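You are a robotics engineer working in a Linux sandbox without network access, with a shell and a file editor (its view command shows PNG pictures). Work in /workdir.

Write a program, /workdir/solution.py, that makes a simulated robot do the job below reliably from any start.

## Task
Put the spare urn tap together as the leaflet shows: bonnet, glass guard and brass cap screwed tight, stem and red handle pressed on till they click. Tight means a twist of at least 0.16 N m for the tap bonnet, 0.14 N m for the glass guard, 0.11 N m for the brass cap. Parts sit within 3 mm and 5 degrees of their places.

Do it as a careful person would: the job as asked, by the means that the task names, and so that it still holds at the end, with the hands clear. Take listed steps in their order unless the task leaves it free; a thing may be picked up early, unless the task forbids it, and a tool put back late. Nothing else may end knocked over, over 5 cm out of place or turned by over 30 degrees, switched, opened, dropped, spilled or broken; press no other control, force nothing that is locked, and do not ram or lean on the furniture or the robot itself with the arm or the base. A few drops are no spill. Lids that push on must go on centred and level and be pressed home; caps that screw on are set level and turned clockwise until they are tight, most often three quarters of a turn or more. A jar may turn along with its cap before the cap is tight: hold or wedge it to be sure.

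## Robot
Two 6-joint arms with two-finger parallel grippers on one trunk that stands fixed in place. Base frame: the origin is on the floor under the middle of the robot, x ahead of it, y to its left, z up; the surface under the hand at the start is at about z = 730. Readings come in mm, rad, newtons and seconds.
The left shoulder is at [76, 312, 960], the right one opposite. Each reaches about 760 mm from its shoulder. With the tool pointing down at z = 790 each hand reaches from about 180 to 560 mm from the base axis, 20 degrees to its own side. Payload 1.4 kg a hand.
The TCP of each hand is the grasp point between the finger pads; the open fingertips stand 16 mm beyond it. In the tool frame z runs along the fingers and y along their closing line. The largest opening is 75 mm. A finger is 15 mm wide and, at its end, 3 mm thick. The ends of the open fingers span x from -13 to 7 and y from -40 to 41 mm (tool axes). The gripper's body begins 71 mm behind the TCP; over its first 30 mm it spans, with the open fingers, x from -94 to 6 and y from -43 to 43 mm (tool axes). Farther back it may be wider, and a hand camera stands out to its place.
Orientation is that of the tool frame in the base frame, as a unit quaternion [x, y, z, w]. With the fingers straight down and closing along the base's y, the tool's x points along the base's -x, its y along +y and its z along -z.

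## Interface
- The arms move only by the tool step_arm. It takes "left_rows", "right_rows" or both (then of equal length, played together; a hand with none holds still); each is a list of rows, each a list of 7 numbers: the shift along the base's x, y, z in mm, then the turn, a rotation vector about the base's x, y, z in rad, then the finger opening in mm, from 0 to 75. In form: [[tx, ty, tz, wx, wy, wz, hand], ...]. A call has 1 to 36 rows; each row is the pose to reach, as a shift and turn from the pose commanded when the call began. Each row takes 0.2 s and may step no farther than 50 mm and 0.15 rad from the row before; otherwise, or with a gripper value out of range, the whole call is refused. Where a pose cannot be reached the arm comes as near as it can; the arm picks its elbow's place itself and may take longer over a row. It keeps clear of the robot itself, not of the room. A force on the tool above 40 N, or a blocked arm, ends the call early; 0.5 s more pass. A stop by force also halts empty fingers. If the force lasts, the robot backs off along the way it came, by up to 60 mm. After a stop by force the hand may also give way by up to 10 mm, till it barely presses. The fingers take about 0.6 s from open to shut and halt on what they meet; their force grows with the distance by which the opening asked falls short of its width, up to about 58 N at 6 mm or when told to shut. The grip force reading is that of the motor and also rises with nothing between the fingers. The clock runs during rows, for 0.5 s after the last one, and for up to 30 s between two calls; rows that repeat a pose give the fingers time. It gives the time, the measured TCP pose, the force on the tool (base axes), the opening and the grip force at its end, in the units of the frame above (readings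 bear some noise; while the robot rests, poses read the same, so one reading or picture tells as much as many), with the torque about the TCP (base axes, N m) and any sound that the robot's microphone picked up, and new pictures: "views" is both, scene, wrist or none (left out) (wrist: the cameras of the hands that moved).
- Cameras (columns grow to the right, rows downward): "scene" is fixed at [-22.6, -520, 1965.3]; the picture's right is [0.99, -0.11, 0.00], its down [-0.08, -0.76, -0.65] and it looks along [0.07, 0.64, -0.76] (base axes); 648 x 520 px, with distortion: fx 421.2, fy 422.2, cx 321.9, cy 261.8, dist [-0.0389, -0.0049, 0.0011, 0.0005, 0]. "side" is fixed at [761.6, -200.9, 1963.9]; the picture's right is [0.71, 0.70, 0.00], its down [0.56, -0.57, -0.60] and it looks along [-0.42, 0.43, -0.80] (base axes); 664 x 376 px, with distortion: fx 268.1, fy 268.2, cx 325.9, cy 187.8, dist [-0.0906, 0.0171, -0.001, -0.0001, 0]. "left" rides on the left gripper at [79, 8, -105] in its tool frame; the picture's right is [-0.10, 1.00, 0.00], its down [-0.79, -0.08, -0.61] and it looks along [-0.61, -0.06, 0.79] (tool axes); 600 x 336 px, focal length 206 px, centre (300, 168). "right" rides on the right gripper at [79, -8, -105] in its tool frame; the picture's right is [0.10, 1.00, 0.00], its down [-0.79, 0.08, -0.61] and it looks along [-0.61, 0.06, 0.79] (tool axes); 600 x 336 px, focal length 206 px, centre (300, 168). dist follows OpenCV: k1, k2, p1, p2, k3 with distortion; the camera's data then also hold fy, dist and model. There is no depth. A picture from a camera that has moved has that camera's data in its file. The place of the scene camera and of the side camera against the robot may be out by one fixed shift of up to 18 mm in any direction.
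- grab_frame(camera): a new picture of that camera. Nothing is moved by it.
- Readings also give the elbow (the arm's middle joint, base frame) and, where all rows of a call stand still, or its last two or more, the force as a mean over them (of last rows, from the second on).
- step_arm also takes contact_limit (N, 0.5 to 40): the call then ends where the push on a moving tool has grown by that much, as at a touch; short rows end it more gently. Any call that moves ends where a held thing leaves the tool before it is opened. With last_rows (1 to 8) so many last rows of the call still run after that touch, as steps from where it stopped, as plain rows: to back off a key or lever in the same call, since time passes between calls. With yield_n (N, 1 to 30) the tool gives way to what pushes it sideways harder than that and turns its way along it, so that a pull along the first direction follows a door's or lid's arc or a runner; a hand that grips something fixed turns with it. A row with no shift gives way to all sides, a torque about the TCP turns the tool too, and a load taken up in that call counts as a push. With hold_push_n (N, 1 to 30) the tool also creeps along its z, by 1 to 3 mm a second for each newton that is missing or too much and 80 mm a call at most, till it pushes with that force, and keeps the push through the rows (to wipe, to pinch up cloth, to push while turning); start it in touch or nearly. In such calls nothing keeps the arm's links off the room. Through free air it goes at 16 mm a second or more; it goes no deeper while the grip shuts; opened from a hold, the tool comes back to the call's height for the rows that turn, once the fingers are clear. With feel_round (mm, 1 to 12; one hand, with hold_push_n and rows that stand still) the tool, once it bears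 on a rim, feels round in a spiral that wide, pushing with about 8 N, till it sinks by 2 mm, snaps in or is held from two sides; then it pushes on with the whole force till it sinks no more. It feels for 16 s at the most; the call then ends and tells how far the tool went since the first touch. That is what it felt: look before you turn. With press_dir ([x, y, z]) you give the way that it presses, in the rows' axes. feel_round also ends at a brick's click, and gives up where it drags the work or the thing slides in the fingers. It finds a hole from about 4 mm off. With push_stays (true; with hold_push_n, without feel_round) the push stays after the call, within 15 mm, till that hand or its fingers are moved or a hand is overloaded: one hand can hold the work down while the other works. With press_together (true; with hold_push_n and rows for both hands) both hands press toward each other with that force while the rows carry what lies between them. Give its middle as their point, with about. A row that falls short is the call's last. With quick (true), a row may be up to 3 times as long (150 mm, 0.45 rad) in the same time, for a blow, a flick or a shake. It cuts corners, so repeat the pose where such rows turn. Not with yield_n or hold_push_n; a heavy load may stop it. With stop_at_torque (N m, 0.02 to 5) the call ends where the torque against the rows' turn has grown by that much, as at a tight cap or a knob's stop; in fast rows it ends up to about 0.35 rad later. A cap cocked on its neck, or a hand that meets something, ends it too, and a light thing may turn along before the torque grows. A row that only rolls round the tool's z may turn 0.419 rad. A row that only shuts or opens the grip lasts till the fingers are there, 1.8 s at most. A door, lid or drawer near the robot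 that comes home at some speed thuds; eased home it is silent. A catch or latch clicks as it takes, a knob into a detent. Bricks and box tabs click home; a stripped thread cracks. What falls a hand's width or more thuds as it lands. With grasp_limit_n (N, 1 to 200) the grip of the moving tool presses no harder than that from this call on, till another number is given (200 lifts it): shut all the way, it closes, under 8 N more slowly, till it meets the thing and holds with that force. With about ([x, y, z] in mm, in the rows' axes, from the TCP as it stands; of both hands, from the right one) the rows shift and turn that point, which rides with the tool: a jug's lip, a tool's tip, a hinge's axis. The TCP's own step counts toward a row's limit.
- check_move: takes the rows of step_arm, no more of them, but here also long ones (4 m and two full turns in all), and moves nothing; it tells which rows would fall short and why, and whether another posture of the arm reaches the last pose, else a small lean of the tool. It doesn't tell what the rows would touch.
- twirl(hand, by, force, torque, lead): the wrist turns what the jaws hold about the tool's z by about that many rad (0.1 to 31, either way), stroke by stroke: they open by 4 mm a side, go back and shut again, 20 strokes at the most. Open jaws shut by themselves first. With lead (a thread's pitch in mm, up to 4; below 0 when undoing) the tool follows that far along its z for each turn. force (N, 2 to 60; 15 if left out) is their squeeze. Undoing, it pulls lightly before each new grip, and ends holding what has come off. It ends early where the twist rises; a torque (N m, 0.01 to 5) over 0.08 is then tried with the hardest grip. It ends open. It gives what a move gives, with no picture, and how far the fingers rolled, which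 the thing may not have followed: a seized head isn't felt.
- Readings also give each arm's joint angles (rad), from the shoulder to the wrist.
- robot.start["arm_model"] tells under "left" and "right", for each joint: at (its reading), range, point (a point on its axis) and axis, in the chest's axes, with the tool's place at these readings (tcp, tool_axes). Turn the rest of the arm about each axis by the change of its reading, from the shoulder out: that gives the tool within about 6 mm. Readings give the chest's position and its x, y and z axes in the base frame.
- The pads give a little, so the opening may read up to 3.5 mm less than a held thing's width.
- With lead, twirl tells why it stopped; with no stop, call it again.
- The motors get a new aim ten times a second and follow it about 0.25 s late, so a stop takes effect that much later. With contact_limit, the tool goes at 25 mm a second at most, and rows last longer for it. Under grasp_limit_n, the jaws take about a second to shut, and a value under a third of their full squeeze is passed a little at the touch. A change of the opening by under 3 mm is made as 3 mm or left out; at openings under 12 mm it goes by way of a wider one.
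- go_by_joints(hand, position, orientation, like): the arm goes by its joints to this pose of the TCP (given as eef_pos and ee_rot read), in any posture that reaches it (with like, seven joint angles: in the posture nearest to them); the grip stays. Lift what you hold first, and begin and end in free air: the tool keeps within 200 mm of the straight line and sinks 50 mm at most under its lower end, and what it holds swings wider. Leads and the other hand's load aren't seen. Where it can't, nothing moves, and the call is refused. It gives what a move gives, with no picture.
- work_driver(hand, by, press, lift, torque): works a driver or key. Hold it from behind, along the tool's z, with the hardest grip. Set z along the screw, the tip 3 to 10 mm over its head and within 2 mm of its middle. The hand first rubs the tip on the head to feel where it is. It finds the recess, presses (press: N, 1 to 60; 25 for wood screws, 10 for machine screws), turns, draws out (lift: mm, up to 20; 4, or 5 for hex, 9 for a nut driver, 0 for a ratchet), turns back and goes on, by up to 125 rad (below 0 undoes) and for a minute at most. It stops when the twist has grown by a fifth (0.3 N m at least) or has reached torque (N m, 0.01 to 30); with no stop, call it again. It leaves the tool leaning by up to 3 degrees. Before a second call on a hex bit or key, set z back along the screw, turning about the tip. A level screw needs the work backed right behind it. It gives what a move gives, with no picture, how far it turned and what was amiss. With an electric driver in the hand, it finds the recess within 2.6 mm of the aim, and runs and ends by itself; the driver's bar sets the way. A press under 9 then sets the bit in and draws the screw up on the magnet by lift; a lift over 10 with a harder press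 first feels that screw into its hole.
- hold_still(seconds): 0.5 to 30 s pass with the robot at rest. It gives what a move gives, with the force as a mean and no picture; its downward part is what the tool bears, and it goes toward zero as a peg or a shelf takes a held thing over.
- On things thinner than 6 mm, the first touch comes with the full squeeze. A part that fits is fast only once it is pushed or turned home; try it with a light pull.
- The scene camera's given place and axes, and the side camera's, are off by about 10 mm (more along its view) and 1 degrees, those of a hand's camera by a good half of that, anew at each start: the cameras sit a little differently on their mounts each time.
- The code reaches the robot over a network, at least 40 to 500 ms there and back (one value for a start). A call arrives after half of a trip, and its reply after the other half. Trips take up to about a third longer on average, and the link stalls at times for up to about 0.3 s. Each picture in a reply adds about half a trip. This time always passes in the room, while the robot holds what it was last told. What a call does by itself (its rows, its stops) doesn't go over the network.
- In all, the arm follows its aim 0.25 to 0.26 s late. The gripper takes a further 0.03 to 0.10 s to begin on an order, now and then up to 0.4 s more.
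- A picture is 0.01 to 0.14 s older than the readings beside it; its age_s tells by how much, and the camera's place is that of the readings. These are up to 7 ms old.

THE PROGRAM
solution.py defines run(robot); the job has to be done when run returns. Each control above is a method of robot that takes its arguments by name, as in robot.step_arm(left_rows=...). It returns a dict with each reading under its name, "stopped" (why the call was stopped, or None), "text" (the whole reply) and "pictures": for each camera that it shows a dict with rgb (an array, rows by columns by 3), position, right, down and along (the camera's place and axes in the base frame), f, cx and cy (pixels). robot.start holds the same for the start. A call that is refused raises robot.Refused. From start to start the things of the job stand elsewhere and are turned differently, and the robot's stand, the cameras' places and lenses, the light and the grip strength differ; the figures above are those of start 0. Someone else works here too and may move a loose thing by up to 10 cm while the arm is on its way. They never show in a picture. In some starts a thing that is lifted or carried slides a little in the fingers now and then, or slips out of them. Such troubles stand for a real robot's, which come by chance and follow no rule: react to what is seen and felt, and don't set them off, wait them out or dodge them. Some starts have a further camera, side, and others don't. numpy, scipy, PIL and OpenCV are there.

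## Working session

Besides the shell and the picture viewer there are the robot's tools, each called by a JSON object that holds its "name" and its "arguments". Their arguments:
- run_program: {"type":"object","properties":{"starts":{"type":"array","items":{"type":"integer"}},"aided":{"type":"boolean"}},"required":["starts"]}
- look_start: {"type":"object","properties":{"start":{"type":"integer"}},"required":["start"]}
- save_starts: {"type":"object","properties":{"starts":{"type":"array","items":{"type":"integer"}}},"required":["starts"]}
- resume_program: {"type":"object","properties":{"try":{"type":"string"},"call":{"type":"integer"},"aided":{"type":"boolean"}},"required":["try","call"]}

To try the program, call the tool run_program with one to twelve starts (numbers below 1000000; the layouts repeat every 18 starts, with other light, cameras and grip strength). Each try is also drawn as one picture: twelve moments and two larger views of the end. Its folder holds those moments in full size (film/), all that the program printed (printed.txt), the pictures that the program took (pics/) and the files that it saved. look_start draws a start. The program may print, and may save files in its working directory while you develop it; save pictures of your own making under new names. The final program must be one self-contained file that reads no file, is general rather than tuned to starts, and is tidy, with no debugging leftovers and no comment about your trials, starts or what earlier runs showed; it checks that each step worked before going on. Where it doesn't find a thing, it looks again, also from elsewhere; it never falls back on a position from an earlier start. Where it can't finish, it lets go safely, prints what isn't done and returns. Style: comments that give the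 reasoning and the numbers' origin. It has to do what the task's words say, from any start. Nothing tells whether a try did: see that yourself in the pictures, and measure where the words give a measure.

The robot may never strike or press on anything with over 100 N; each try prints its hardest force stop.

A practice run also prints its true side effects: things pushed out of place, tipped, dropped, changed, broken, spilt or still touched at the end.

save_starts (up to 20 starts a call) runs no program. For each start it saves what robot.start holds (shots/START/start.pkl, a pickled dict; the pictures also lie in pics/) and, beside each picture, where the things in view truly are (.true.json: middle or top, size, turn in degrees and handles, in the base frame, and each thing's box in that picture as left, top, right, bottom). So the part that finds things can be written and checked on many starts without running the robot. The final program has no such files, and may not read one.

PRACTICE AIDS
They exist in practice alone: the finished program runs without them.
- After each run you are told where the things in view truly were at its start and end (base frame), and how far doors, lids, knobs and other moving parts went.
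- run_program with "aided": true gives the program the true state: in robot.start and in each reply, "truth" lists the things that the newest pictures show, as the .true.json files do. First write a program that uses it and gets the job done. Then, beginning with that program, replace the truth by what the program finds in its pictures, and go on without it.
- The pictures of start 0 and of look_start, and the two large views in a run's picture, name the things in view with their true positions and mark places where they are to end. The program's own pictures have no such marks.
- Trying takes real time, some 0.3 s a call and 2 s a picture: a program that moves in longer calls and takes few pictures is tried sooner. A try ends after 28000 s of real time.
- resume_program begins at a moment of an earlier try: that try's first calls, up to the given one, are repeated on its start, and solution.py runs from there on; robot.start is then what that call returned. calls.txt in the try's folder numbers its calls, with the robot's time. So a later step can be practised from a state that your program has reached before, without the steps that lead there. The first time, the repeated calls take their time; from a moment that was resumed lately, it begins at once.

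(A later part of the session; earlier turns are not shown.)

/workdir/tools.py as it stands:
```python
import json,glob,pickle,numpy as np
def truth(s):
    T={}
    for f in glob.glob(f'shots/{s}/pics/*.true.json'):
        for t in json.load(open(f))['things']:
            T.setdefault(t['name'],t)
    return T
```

View /tmp/a.png

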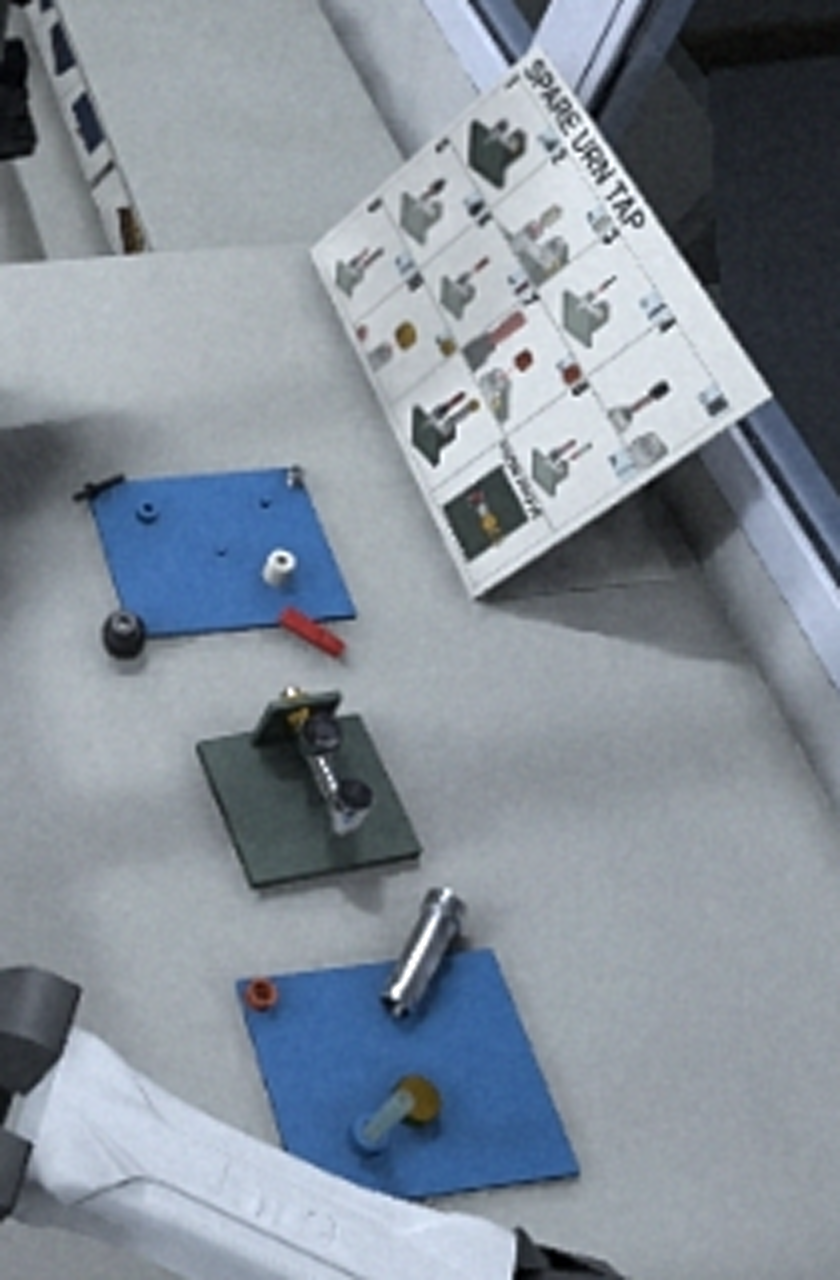

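```bash
cd /workdir; cat >> tools.py <<'E'
import cv2
def ray(p,u,v):
    K=np.array([[p['f'],0,p['cx']],[0,p.get('fy',p['f']),p['cy']],[0,0,1]])
    n=cv2.undistortPoints(np.array([[[u,v]]],float),K,np.array(p.get('dist',[0]*5),float))[0,0]
    return np.array(p['position']),n[0]*np.array(p['right'])+n[1]*np.array(p['down'])+np.array(p['along'])
def onz(p,u,v,z):
    o,d=ray(p,u,v); return o+d*(z-o[2])/d[2]
def start(s): return pickle.load(open(f'shots/{s}/start.pkl','rb'))
E
python3 -c "
from tools import *
p=start(0)['pictures']['scene']
print(onz(p,467.5,243.75,730),onz(p,509.5,329.5,730))
ims=[cv2.resize(cv2.imread(f'shots/{s}/pics/000_scene.png'),None,fx=0.62,fy=0.62,interpolation=cv2.INTER_AREA) for s in range(1,17)]
cv2.imwrite('/tmp/a.png',np.vstack([np.hstack(ims[i*4:i*4+4]) for i in range(4)]))
"
```

```text
[687.03981634 556.02817711 730.        ] [697.86661037 154.19663727 730.        ]
```

View /tmp/a.png

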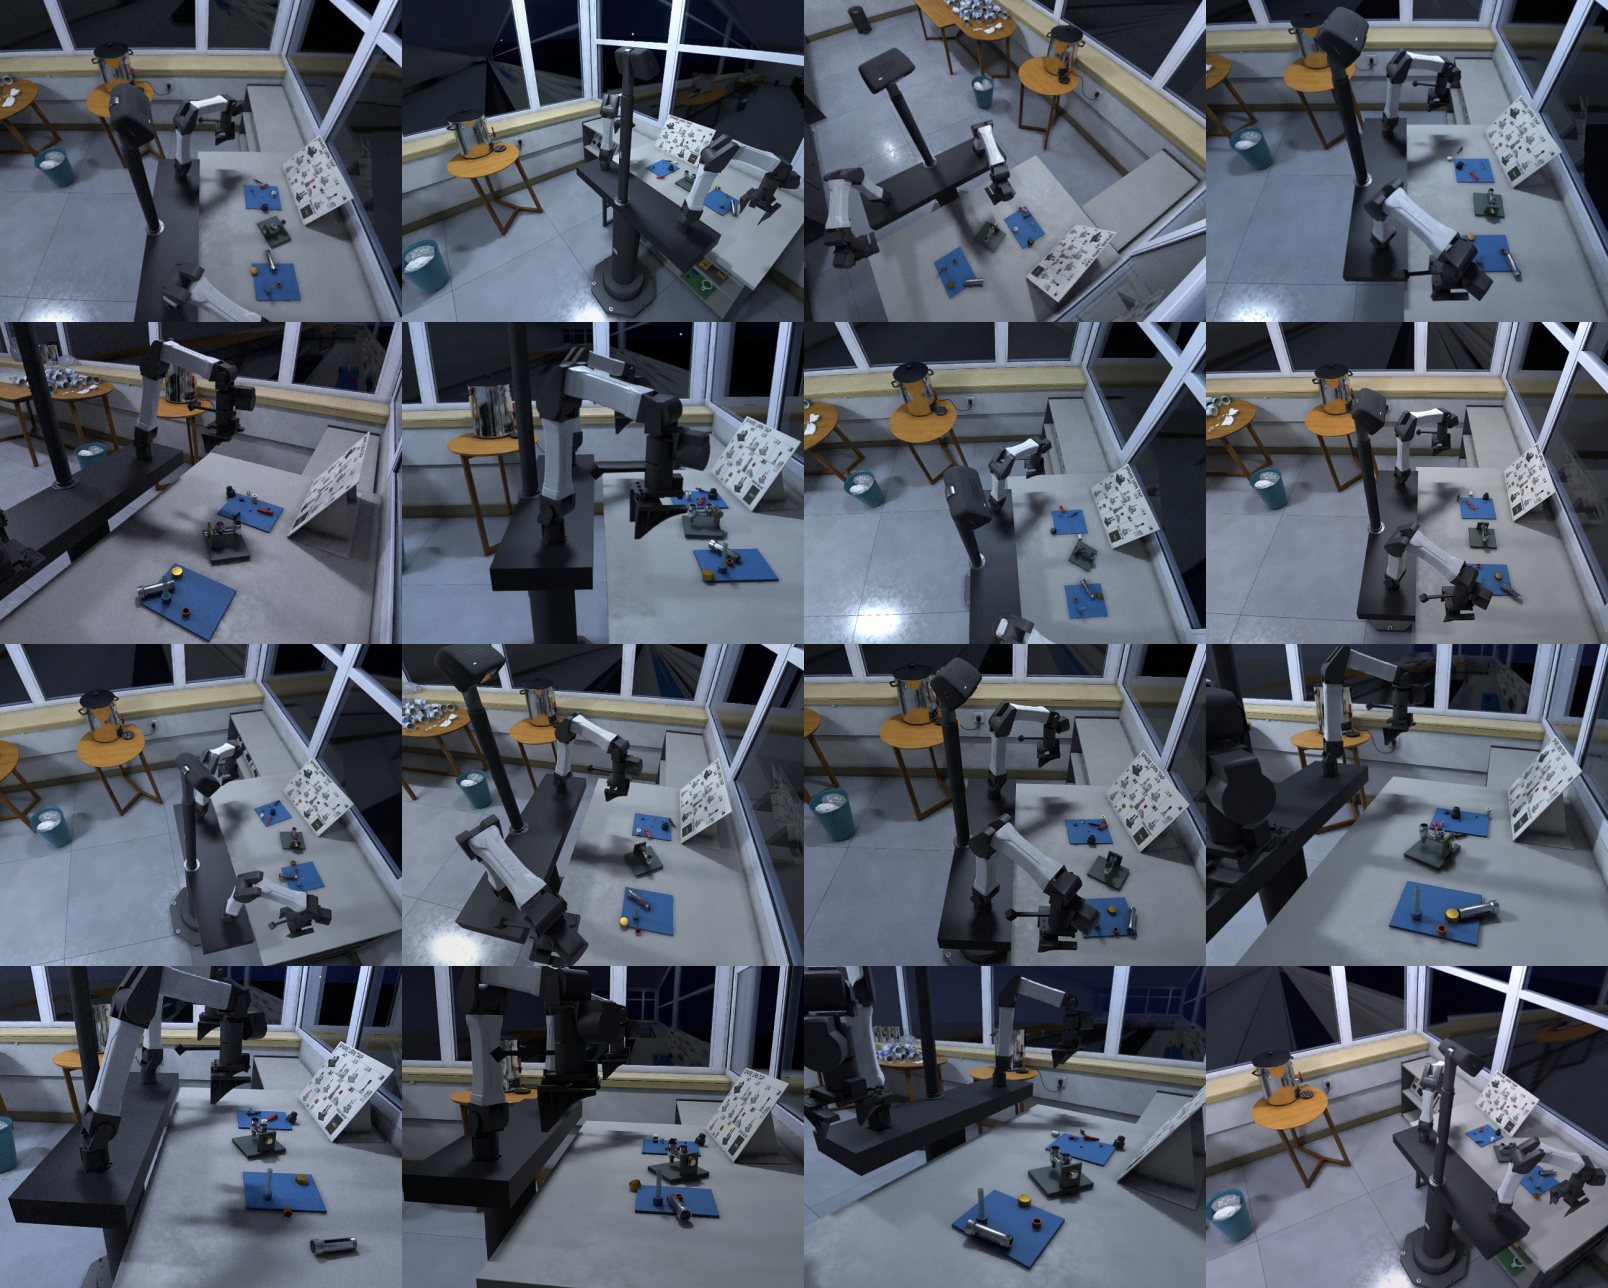

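```bash
mkdir -p /workdir/exp; cd /workdir; cat > exp/lib0.py <<'E'
import numpy as np, cv2, pickle, time
from scipy.spatial.transform import Rotation as Rot
def rv(v): return Rot.from_rotvec(np.asarray(v,float)).as_matrix()
def logm(R): return Rot.from_matrix(R).as_rotvec()
def Rx(a): return rv([np.radians(a),0,0])
def Ry(a): return rv([0,np.radians(a),0])
def Rz(a): return rv([0,0,np.radians(a)])
DOWN=np.diag([-1.,1,-1])
def ori(az,tilt,roll=0): return Rz(az)@Ry(-tilt)@DOWN@Rz(roll)
LOG=[]
class Arm:
    def __init__(s,robot,h):
        s.robot=robot;s.h=h;s.upd(robot.start);s.cp=s.p.copy();s.cR=s.R.copy();s.g=75. if s.op>70 else 0.
    def upd(s,r):
        s.r=r;h=s.h
        s.p=np.array(r[h+'_eef_pos']);s.R=Rot.from_quat(r[h+'_ee_rot']).as_matrix();s.f=np.array(r[h+'_force']);s.op=r[h+'_opening'];s.q=np.array(r[h+'_joint angles']);s.tq=np.array(r[h+'_torque'])
    def go(s,p=None,R=None,g=None,v=30,w=0.12,hold=0,tag='',**k):
        p=s.cp if p is None else np.array(p,float);R=s.cR if R is None else R;g=s.g if g is None else g
        d=p-s.cp;t=logm(R@s.cR.T)
        n=max(1,int(np.ceil(max(np.linalg.norm(d)/v,np.linalg.norm(t)/w))))
        n=min(n,36-hold)
        rows=[[*map(float,d*i/n),*map(float,t*i/n),float(g)] for i in range(1,n+1)]
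        rows+=[rows[-1]]*hold
        r=s.robot.step_arm(**{s.h+'_rows':rows},**k)
        s.cp=p.copy();s.cR=R;s.g=g;s.upd(r)
        s.rep(tag)
        return r
    def rep(s,tag=''):
        r=s.r
        print(tag,s.h,'t',r['time_s'],'cmd',s.cp.round(1),'err',(s.p-s.cp).round(1),np.degrees(logm(s.R@s.cR.T)).round(1),'F',s.f,'T',s.tq,'op',s.op,r[s.h+'_grasp_force'],'q',s.q.round(2),r['stopped'])
        LOG.append(dict(tag=tag,h=s.h,cp=s.cp.copy(),cR=s.cR.copy(),r=r))
def save(): pickle.dump(LOG,open('log.pkl','wb'))
E
cat > exp/e1.py <<'E'
def run(robot):
    print([a for a in dir(robot) if not a.startswith('_')])
    print(robot.start['truth'])
    L=Arm(robot,'left');R=Arm(robot,'right')
    r=L.go([560,350,950],ori(0,35),views='wrist')
    print(r['text'][:1500]); print([k for k in r])
    for y in (480,400,320,240):
        L.go([720,y,930],ori(0,50),views='wrist')
    for y in (240,320,400,480):
        L.go([675,y,850],ori(0,50),views='wrist')
    L.go([480,330,850],ori(0,25),views='wrist')
    L.go([450,170,840],ori(0,25),views='wrist')
    L.go([600,190,820],ori(0,35),views='wrist')
    L.go([540,30,900],ori(-30,35),views='wrist')
    L.go([540,0,860],ori(-30,25),views='wrist')
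    L.go([300,400,950],ori(0,0),views='wrist')
    R.go([520,-200,920],ori(0,25),views='wrist')
    R.go([590,-130,830],ori(0,35),views='wrist')
    R.go([450,-136,810],ori(0,25),views='wrist')
    R.go([450,-136,880],ori(0,25),views='wrist')
    R.go([490,15,860],ori(0,50),views='wrist')
    r=robot.grab_frame(camera='right');print(r['text'],[k for k in r])
    r=robot.check_move(right_rows=[[300,0,0,0,0,0,75]]);print(r)
    save()
E
cat exp/lib0.py exp/e1.py > solution.py
```

```text
(no output)
```

{"name": "run_program", "arguments": {"starts": [0], "aided": true}}

```text
start 0: the program ran to its end; ended at 51 s after 22 calls; force stops 0; side effects: none; picture: runs/002_start0/film.png
truly, at the start (base frame, mm): tap service stand middle [517.0, 15.0, 776.0], turned 4.0 degrees; silicone seat middle [557.0, 214.0, 752.0], turned 139.0 degrees; tap spring middle [608.0, 313.0, 746.0], turned 50.0 degrees; rubber bush middle [430.0, -136.0, 745.0], turned 41.0 degrees; sight glass tube middle [473.0, -240.0, 783.0], turned -90.0 degrees; tap stem middle [427.0, 319.0, 745.0], turned 25.0 degrees; tap bonnet middle [407.0, 168.0, 754.0], turned 125.0 degrees; red tap handle middle [570.0, 156.0, 741.0], turned -134.0 degrees; glass guard middle [557.0, -122.0, 750.0], turned -45.0 degrees; brass cap middle [516.0, -221.0, 746.0], turned 33.0 degrees
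truly, at the end (base frame, mm): tap service stand middle [517.0, 15.0, 776.0], turned 4.0 degrees; silicone seat middle [557.0, 214.0, 752.0], turned 139.0 degrees; tap spring middle [608.0, 313.0, 746.0], turned 50.0 degrees; rubber bush middle [430.0, -136.0, 745.0], turned 41.0 degrees; sight glass tube middle [473.0, -240.0, 783.0], turned -90.0 degrees; tap stem middle [427.0, 319.0, 745.0], turned 25.0 degrees; tap bonnet middle [407.0, 168.0, 754.0], turned 125.0 degrees; red tap handle middle [570.0, 156.0, 741.0], turned -134.0 degrees; glass guard middle [557.0, -122.0, 750.0], turned -45.0 degrees; brass cap middle [516.0, -221.0, 746.0], turned 33.0 degrees; second tap parts board middle [518.0, -200.0, 744.0], turned -90.0 degrees; first tap parts board middle [518.0, 250.0, 740.0], turned -90.0 degrees
6 0.35 1.74 0.38] None
 right t 46.3 cmd [ 450. -136.  880.] err [ 0.2 -0.4 -1.4] [-0.   0.2  0.2] F [-0.4  0.  -2.2] T [-0.02 -0.06  0.  ] op 74.9 0.1 q [0.43 0.43 0.   1.73 0.59 1.74 0.39] None
 right t 48.8 cmd [490.  15. 860.] err [-2.3 -2.8  0.5] [0.1 0.5 0.4] F [-3.3 -3.5  0.7] T [0.01 0.03 0.08] op 74.9 0.0 q [0.76 0.65 0.   1.62 0.16 2.12 0.54] None
taken ['stopped', 'text', 'taken', 'truth', 'pictures']
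{'stopped': None, 'text': 'right hand would fall short: row 1 (row 1: the arm is stretched; short by 143.0 mm and 0.0 rad; no clear posture reaches the last pose from here)', 'right hand would fall short': 'row 1 (row 1: the arm is stretched; short by 143.0 mm and 0.0 rad; no clear posture reaches the last pose from here)', 'truth': [{'name': 'tap service stand', 'centre': [517.0, 15.0, 776.0], 'size': [140.0, 128.0, 92.0], 'yaw': 4.0, 'tilt': 0, 'foot_top_z': [730.0, 822.0]}, {'name': 'silicone seat', 'centre': [557.0, 214.0, 752.0], 'size': [21.0, 21.0, 28.0], 'yaw': 139.0, 'tilt': 0, 'foot_top_z': [738.0, 766.0]}, {'name': 'tap spring', 'centre': [608.0, 313.0, 746.0], 'size': [14.0, 14.0, 16.0], 'yaw': 50.0, 'tilt': 0, 'foot_top_z': [738.0, 754.0]}, {'name': 'rubber bush', 'centre': [430.0, -136.0, 745.0], 'size': [20.0, 20.0, 14.0], 'yaw': 41.0, 'tilt': 0, 'foot_top_z': [738.0, 752.0]}, {'name': 'sight glass tube', 'centre': [473.0, -240.0, 783.0], 'size': [13.0, 13.0, 90.0], 'yaw': -90.0, 'tilt': 0, 'foot_top_z': [738.0, 828.0]}, {'name': 'tap stem', 'centre': [427.0, 319.0, 745.0], 'size': [16.0, 16.0, 57.0], 'yaw': 25.0, 'tilt': 97, 'foot_top_z': [734.0, 756.0]}, {'name': 'tap bonnet', 'centre': [407.0, 168.0, 754.0], 'size': [36.0, 36.0, 40.0], 'yaw': 125.0, 'tilt': 15, 'foot_top_z': [730.0, 778.0]}, {'name': 'red tap handle', 'centre': [570.0, 156.0, 741.0], 'size': [18.0, 16.0, 56.0], 'yaw': -134.0, 'tilt': 84, 'foot_top_z': [729.0, 753.0]}, {'name': 'glass guard', 'centre': [557.0, -122.0, 750.0], 'size': [31.0, 31.0, 97.0], 'yaw': -45.0, 'tilt': 90, 'foot_top_z': [735.0, 766.0]}, {'name': 'brass cap', 'centre': [516.0, -221.0, 746.0], 'size': [32.0, 32.0, 16.0], 'yaw': 33.0, 'tilt': 0, 'foot_top_z': [738.0, 754.0]}, {'name': 'second tap parts board', 'centre':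 [518.0, -200.0, 744.0], 'size': [160.0, 200.0, 28.0], 'yaw': -90.0, 'tilt': 0, 'foot_top_z': [730.0, 758.0]}, {'name': 'first tap parts board', 'centre': [518.0, 250.0, 740.0], 'size': [160.0, 200.0, 20.0], 'yaw': -90.0, 'tilt': 0, 'foot_top_z': [730.0, 750.0]}], 'pictures': {}}
```

```bash
cd /workdir; ls runs/002_start0 runs/002_start0/pics | tr '\n' ' '; cut -c1-230 runs/002_start0/printed.txt | head -50; head -5 runs/002_start0/calls.txt | cut -c1-200
```

```text
runs/002_start0: calls.txt film film.png log.pkl pics printed.txt solution.py  runs/002_start0/pics: 000_left.json 000_left.png 000_right.json 000_right.png 000_scene.json 000_scene.png 000_side.json 000_side.png 001_left.json 001_left.png 002_left.json 002_left.png 004_left.json 004_left.png 005_left.json 005_left.png 006_left.json 006_left.png 008_left.json 008_left.png 009_left.json 009_left.png 010_left.json 010_left.png 012_left.json 012_left.png 013_left.json 013_left.png 014_left.json 014_left.png 016_left.json 016_left.png 017_left.json 017_left.png 019_left.json 019_left.png 020_left.json 020_left.png 022_right.json 022_right.png 023_right.json 023_right.png 025_right.json 025_right.png 026_right.json 026_right.png 027_right.json 027_right.png 029_right.json 029_right.png ['Refused', 'start']
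[{'name': 'tap service stand', 'centre': [517.0, 15.0, 776.0], 'size': [140.0, 128.0, 92.0], 'yaw': 4.0, 'tilt': 0, 'foot_top_z': [730.0, 822.0]}, {'name': 'silicone seat', 'centre': [557.0, 214.0, 752.0], 'size': [21.0, 21.0, 28.
 left t 3.2 cmd [560. 350. 950.] err [-0.6  0.2 -0.5] [-0.1  0.6 -0.4] F [-4.3  0.2 -0.6] T [ 0.    0.05 -0.06] op 74.9 0.1 q [-0.12  0.52  0.    1.36  0.67  1.5  -0.1 ] None
time_s: 3.2
left_eef_pos: [559.4, 350.2, 949.5]
left_ee_rot: [0.003, 0.955, -0.002, 0.296]
left_force: [-4.3, 0.2, -0.6]
left_torque: [0.0, 0.05, -0.06]
left_opening: 74.9
left_grasp_force: 0.1
left_joint angles: [-0.115, 0.518, 0.0, 1.358, 0.667, 1.501, -0.099]
left_elbow: [210.0, 317.1, 1189.0]
right_eef_pos: [267.7, -450.1, 1017.9]
right_ee_rot: [0.002, 1.0, -0.004, 0.0]
right_force: [-0.8, -0.8, -1.0]
right_torque: [0.05, 0.0, -0.04]
right_opening: 74.9
right_grasp_force: 0.0
right_joint angles: [-0.532, 0.084, 0.0, 1.587, 1.466, 1.58, -0.529]
right_elbow: [95.9, -321.0, 1223.1]
left joints allow a turn about the tool's z of: [1.92, -2.094]
chest position: [0.0, -0.1, 959.9]
chest axes: [[1.0, 0.0, 0.0], [0.0, 1.0, 0.0], [0.0, 0.0, 1.0]]
['stopped', 'text', 'time_s', 'left_eef_pos', 'left_ee_rot', 'left_force', 'left_torque', 'left_opening', 'left_grasp_force', 'left_joint angles', 'left_elbow', 'right_eef_pos', 'right_ee_rot', 'right_force', 'right_torque', 'righ
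 left t 6.0 cmd [720. 480. 930.] err [-33.7 -23.8  -4.7] [-0.6  4.2  0.4] F [ 0.2 -0.7 -0.5] T [-0.05  0.08  0.03] op 74.9 0.0 q [-0.28  1.2   0.    0.33  0.83  1.37 -0.19] None
 left t 7.8 cmd [720. 400. 930.] err [-26.5 -23.1  12.2] [ 0.3  1.  -0.4] F [-8.   0.3 -0.8] T [ 0.01 -0.03 -0.04] op 74.9 0.2 q [-0.14  0.96  0.    0.77  0.56  1.46 -0.1 ] None
 left t 9.7 cmd [720. 320. 930.] err [-29.4 -24.    1.3] [ 0.1  3.  -0.2] F [ 6.7 -0.7  0.2] T [-0.04  0.03 -0.05] op 74.9 0.0 q [0.01 0.94 0.   0.83 0.56 1.57 0.  ] None
 left t 11.5 cmd [720. 240. 930.] err [-29.3 -23.2   4.2] [-0.   2.2 -0.3] F [-6.3  0.3 -2. ] T [ 0.01 -0.03 -0.02] op 74.9 0.1 q [0.15 0.97 0.   0.77 0.58 1.68 0.1 ] None
 left t 13.6 cmd [675. 240. 850.] err [-30.2 -24.1   1.3] [ 0.2  3.1 -0.3] F [5.7 0.  0.3] T [ 0.04  0.06 -0.03] op 74.9 0.0 q [0.17 0.82 0.   1.37 0.14 1.69 0.11] None
 left t 15.4 cmd [675. 320. 850.] err [-31.6 -24.3   0.7] [0.  3.1 0.5] F [ 5.9 -1.5 -1.2] T [0.   0.02 0.06] op 74.9 0.1 q [0.01 0.78 0.   1.44 0.1  1.58 0.01] None
 left t 17.3 cmd [675. 400. 850.] err [-29.  -24.1   3.6] [-0.   2.4  0.4] F [-5.2 -2.6 -0.1] T [-0.01 -0.07  0.07] op 74.9 0.1 q [-0.15  0.8   0.    1.4   0.12  1.46 -0.1 ] None
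 left t 19.1 cmd [675. 480. 850.] err [-28.4 -23.6   4.6] [0.1 2.4 0.4] F [-5.9 -1.8  0.2] T [ 0.04 -0.03  0.05] op 74.9 0.0 q [-0.3   0.88  0.    1.25  0.2   1.35 -0.2 ] None
 left t 22.2 cmd [480. 330. 850.] err [-27.7 -24.6   2.5] [-0.3  2.4 -0.2] F [ 4.6  1.  -0.3] T [-0.02 -0.04 -0.04] op 74.9 0.1 q [-0.02  0.37  0.    1.91  0.46  1.56 -0.02] None
 left t 24.7 cmd [450. 170. 840.] err [-28.9 -23.3   3.2] [-0.4  2.4 -0.2] F [-3.7  2.1 -0.8] T [-0.06 -0.03 -0.04] op 74.9 0.2 q [0.42 0.4  0.   1.91 0.47 1.72 0.39] None
 left t 27.1 cmd [600. 190. 820.] err [-29.7 -23.9   4.1] [-0.   2.8  0.5] F [ 1.6 -0.8  0.8] T [-0.01  0.06 -0.02] op 74.9 0.1 q [0.29 0.78 0.   1.42 0.4  1.73 0.25] None
 left t 29.8 cmd [540.  30. 900.] err [-28.5 -23.5   4.5] [1.  1.8 0.4] F [-4.1  3.  -1.4] T [-0.05 -0.06  0.06] op 74.9 0.2 q [0.58 0.72 0.   1.2  0.64 1.61 0.06] None
 left t 31.6 cmd [540.   0. 860.] err [-28.4 -23.9   5.6] [ 1.4  2.  -0.2] F [-6.5  4.3 -0.7] T [ 0.01 -0.06 -0.05] op 74.9 0.0 q [0.63 1.08 0.   0.64 1.02 1.61 0.09] None
 left t 36.1 cmd [300. 400. 950.] err [-30.2 -24.4   3.4] [-0.2  2.4  0.3] F [ 0.7 -0.3 -0.7] T [-0.03 -0.04  0.06] op 74.9 0.0 q [-0.28  0.02  0.    1.92  1.24  1.58 -0.28] None
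 right t 39.9 cmd [ 520. -200.  920.] err [-2.1  0.   0.4] [-0.1  0.3  0.1] F [-5.1 -1.  -1.5] T [ 0.04 -0.04  0.03] op 74.9 0.1 q [0.23 0.56 0.   1.36 0.8  1.67 0.21] None
 right t 42.2 cmd [ 590. -130.  830.] err [-2.6 -0.6 -1.2] [-0.3  0.4  0. ] F [-6.1 -2.1  0.2] T [-0.01  0.03  0.05] op 74.9 0.0 q [0.35 0.86 0.   1.28 0.44 1.77 0.29] None
 right t 44.5 cmd [ 450. -136.  810.] err [-1.2 -2.1 -1.1] [-0.3  0.4  0.3] F [ 3.4  0.5 -1.5] T [-0.05  0.03  0.04] op 74.9 0.0 q [0.42 0.54 0.   1.86 0.35 1.74 0.38] None
 right t 46.3 cmd [ 450. -136.  880.] err [ 0.2 -0.4 -1.4] [-0.   0.2  0.2] F [-0.4  0.  -2.2] T [-0.02 -0.06  0.  ] op 74.9 0.1 q [0.43 0.43 0.   1.73 0.59 1.74 0.39] None
 right t 48.8 cmd [490.  15. 860.] err [-2.3 -2.8  0.5] [0.1 0.5 0.4] F [-3.3 -3.5  0.7] T [0.01 0.03 0.08] op 74.9 0.0 q [0.76 0.65 0.   1.62 0.16 2.12 0.54] None
taken ['stopped', 'text', 'taken', 'truth', 'pictures']
{'stopped': None, 'text': 'right hand would fall short: row 1 (row 1: the arm is stretched; short by 143.0 mm and 0.0 rad; no clear posture reaches the last pose from here)', 'right hand would fall short': 'row 1 (row 1: the arm i
1 3.2 s step_arm
2 6.0 s step_arm
3 7.8 s step_arm
4 9.7 s step_arm
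5 11.5 s step_arm
```

```bash
cd /workdir; cat > mont.py <<'E'
import sys,cv2,numpy as np
# usage: mont.py cols scale rot180 files...
def mont(ims,cols,out='/tmp/a.png'):
    h=max(i.shape[0] for i in ims);w=max(i.shape[1] for i in ims)
    ims=[cv2.copyMakeBorder(i,0,h-i.shape[0],0,w-i.shape[1],cv2.BORDER_CONSTANT) for i in ims]
    while len(ims)%cols: ims.append(ims[0]*0)
    cv2.imwrite(out,np.vstack([np.hstack(ims[i:i+cols]) for i in range(0,len(ims),cols)]))
if __name__=='__main__':
    cols=int(sys.argv[1]);sc=float(sys.argv[2]);rot=int(sys.argv[3]);ims=[]
    for f in sys.argv[4:]:
        im=cv2.imread(f)
        if rot: im=im[::-1,::-1].copy()
        im=cv2.resize(im,None,fx=sc,fy=sc,interpolation=cv2.INTER_CUBIC if sc>1 else cv2.INTER_AREA)
        cv2.putText(im,f.split('/')[-1][:-4],(3,12),0,0.4,(0,255,255),1);ims.append(im)
    mont(ims,cols)
E
cd runs/002_start0/pics; python3 /workdir/mont.py 3 1 1 00[1-9]_left.png 01[0-2]_left.png
```

```text
(no output)
```

View /tmp/a.png

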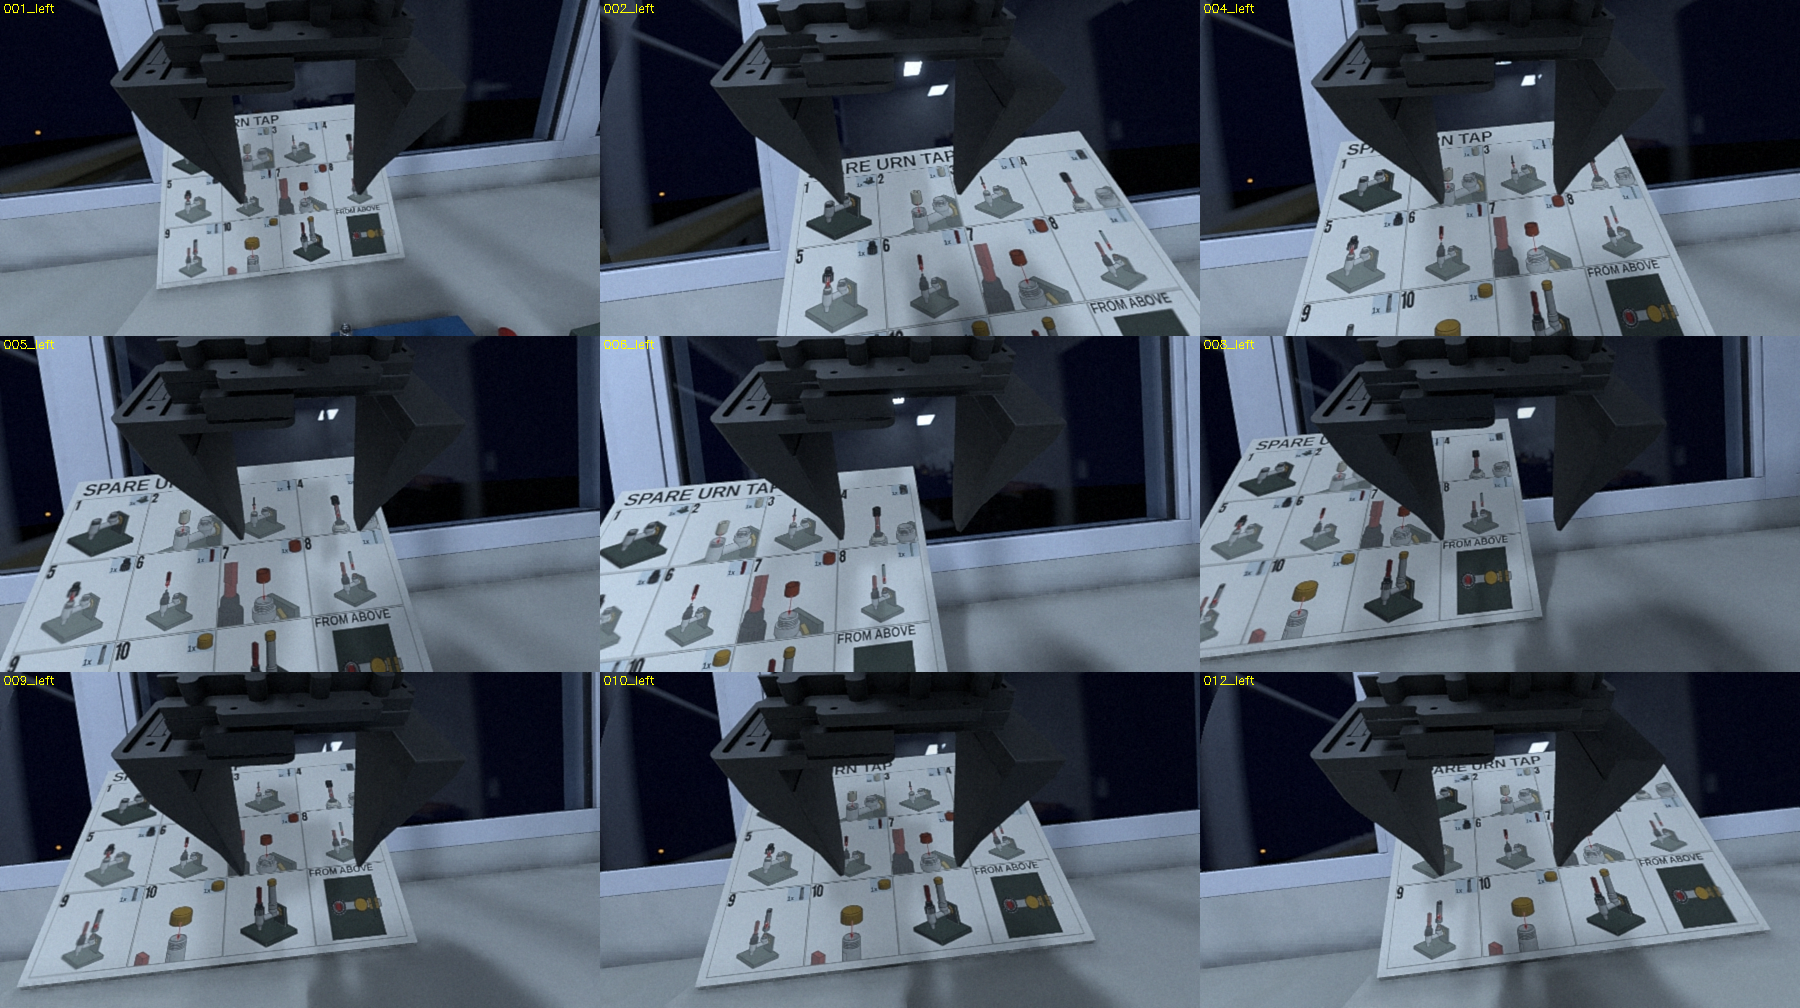

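```bash
cd /workdir/runs/002_start0/pics; python3 /workdir/mont.py 3 1 1 01[3-9]_left.png 02[2-5]_right.png 027_right.png
```

```text
(no output)
```

View /tmp/a.png

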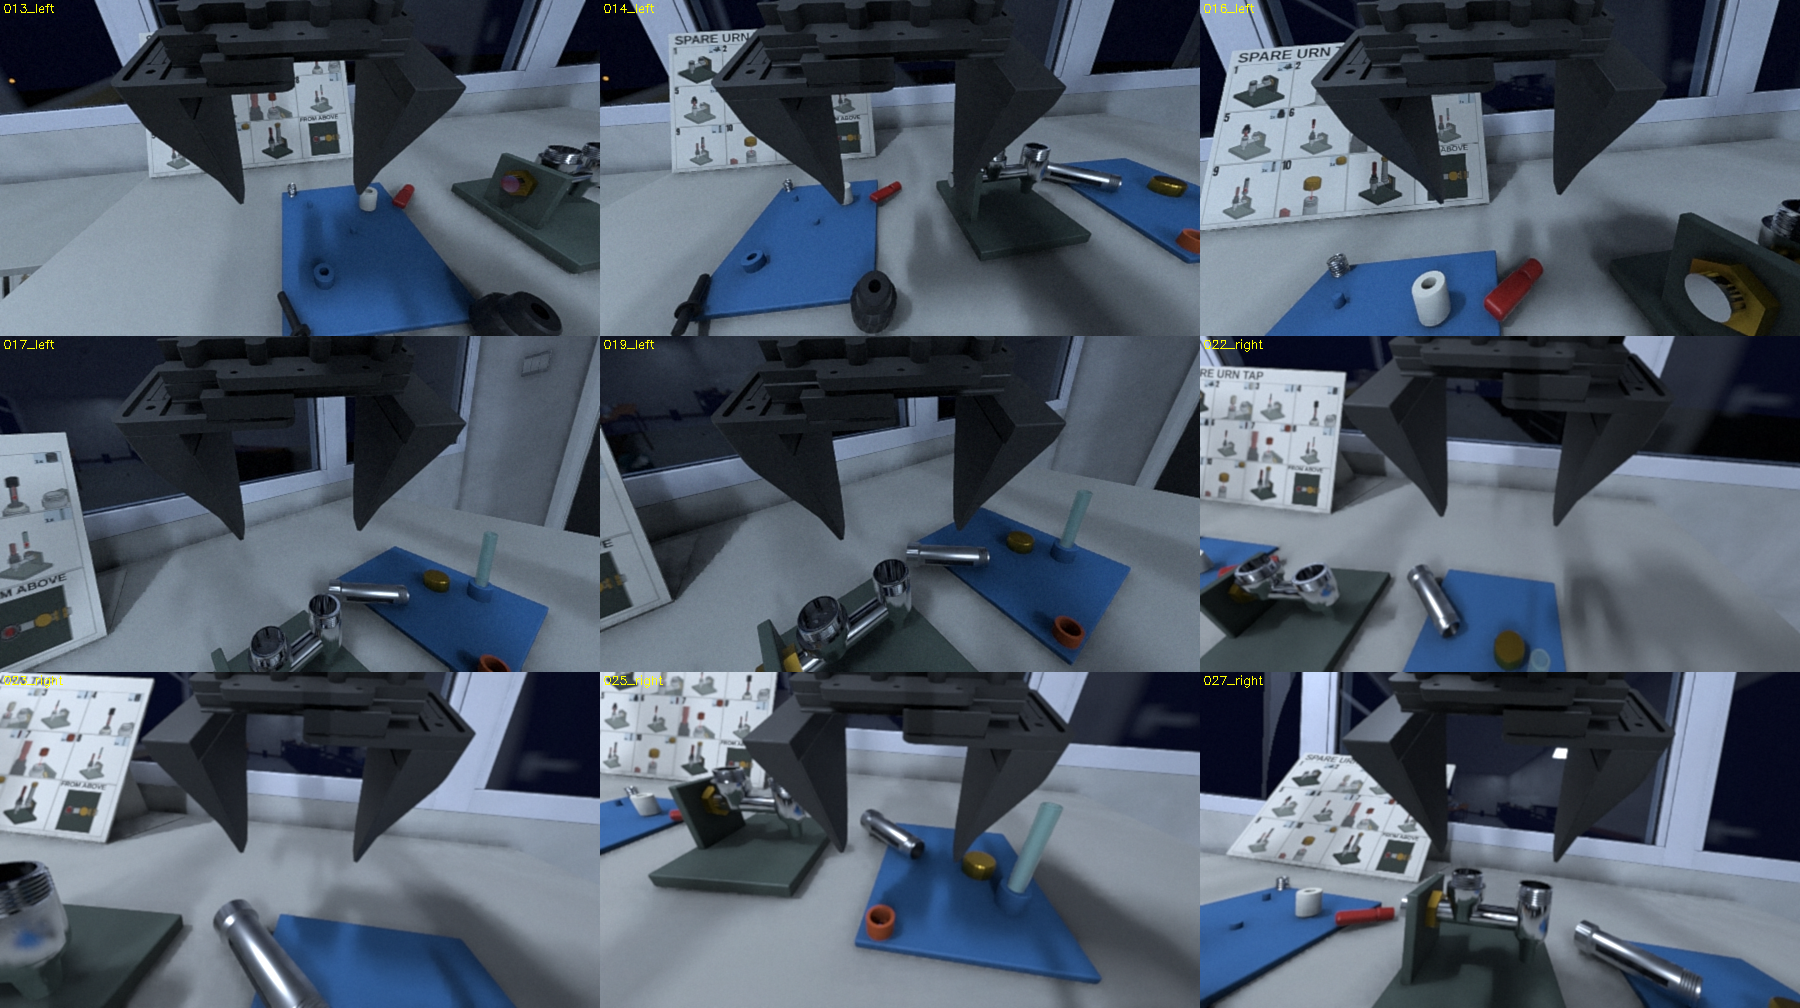

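```bash
cd /workdir
python3 -c "
import cv2,numpy as np
from mont import mont
def c(f,x0,y0,x1,y1,s):
    im=cv2.imread('runs/002_start0/pics/'+f+'.png')[::-1,::-1]
    im=np.clip(im[y0:y1,x0:x1].astype(float)*1.4,0,255).astype('uint8')
    return cv2.resize(im,None,fx=s,fy=s,interpolation=cv2.INTER_CUBIC)
mont([c('002_left',200,140,530,235,5),c('005_left',10,205,340,320,5),c('009_left',30,190,420,305,4.2)],1)
"
```

```text
(no output)
```

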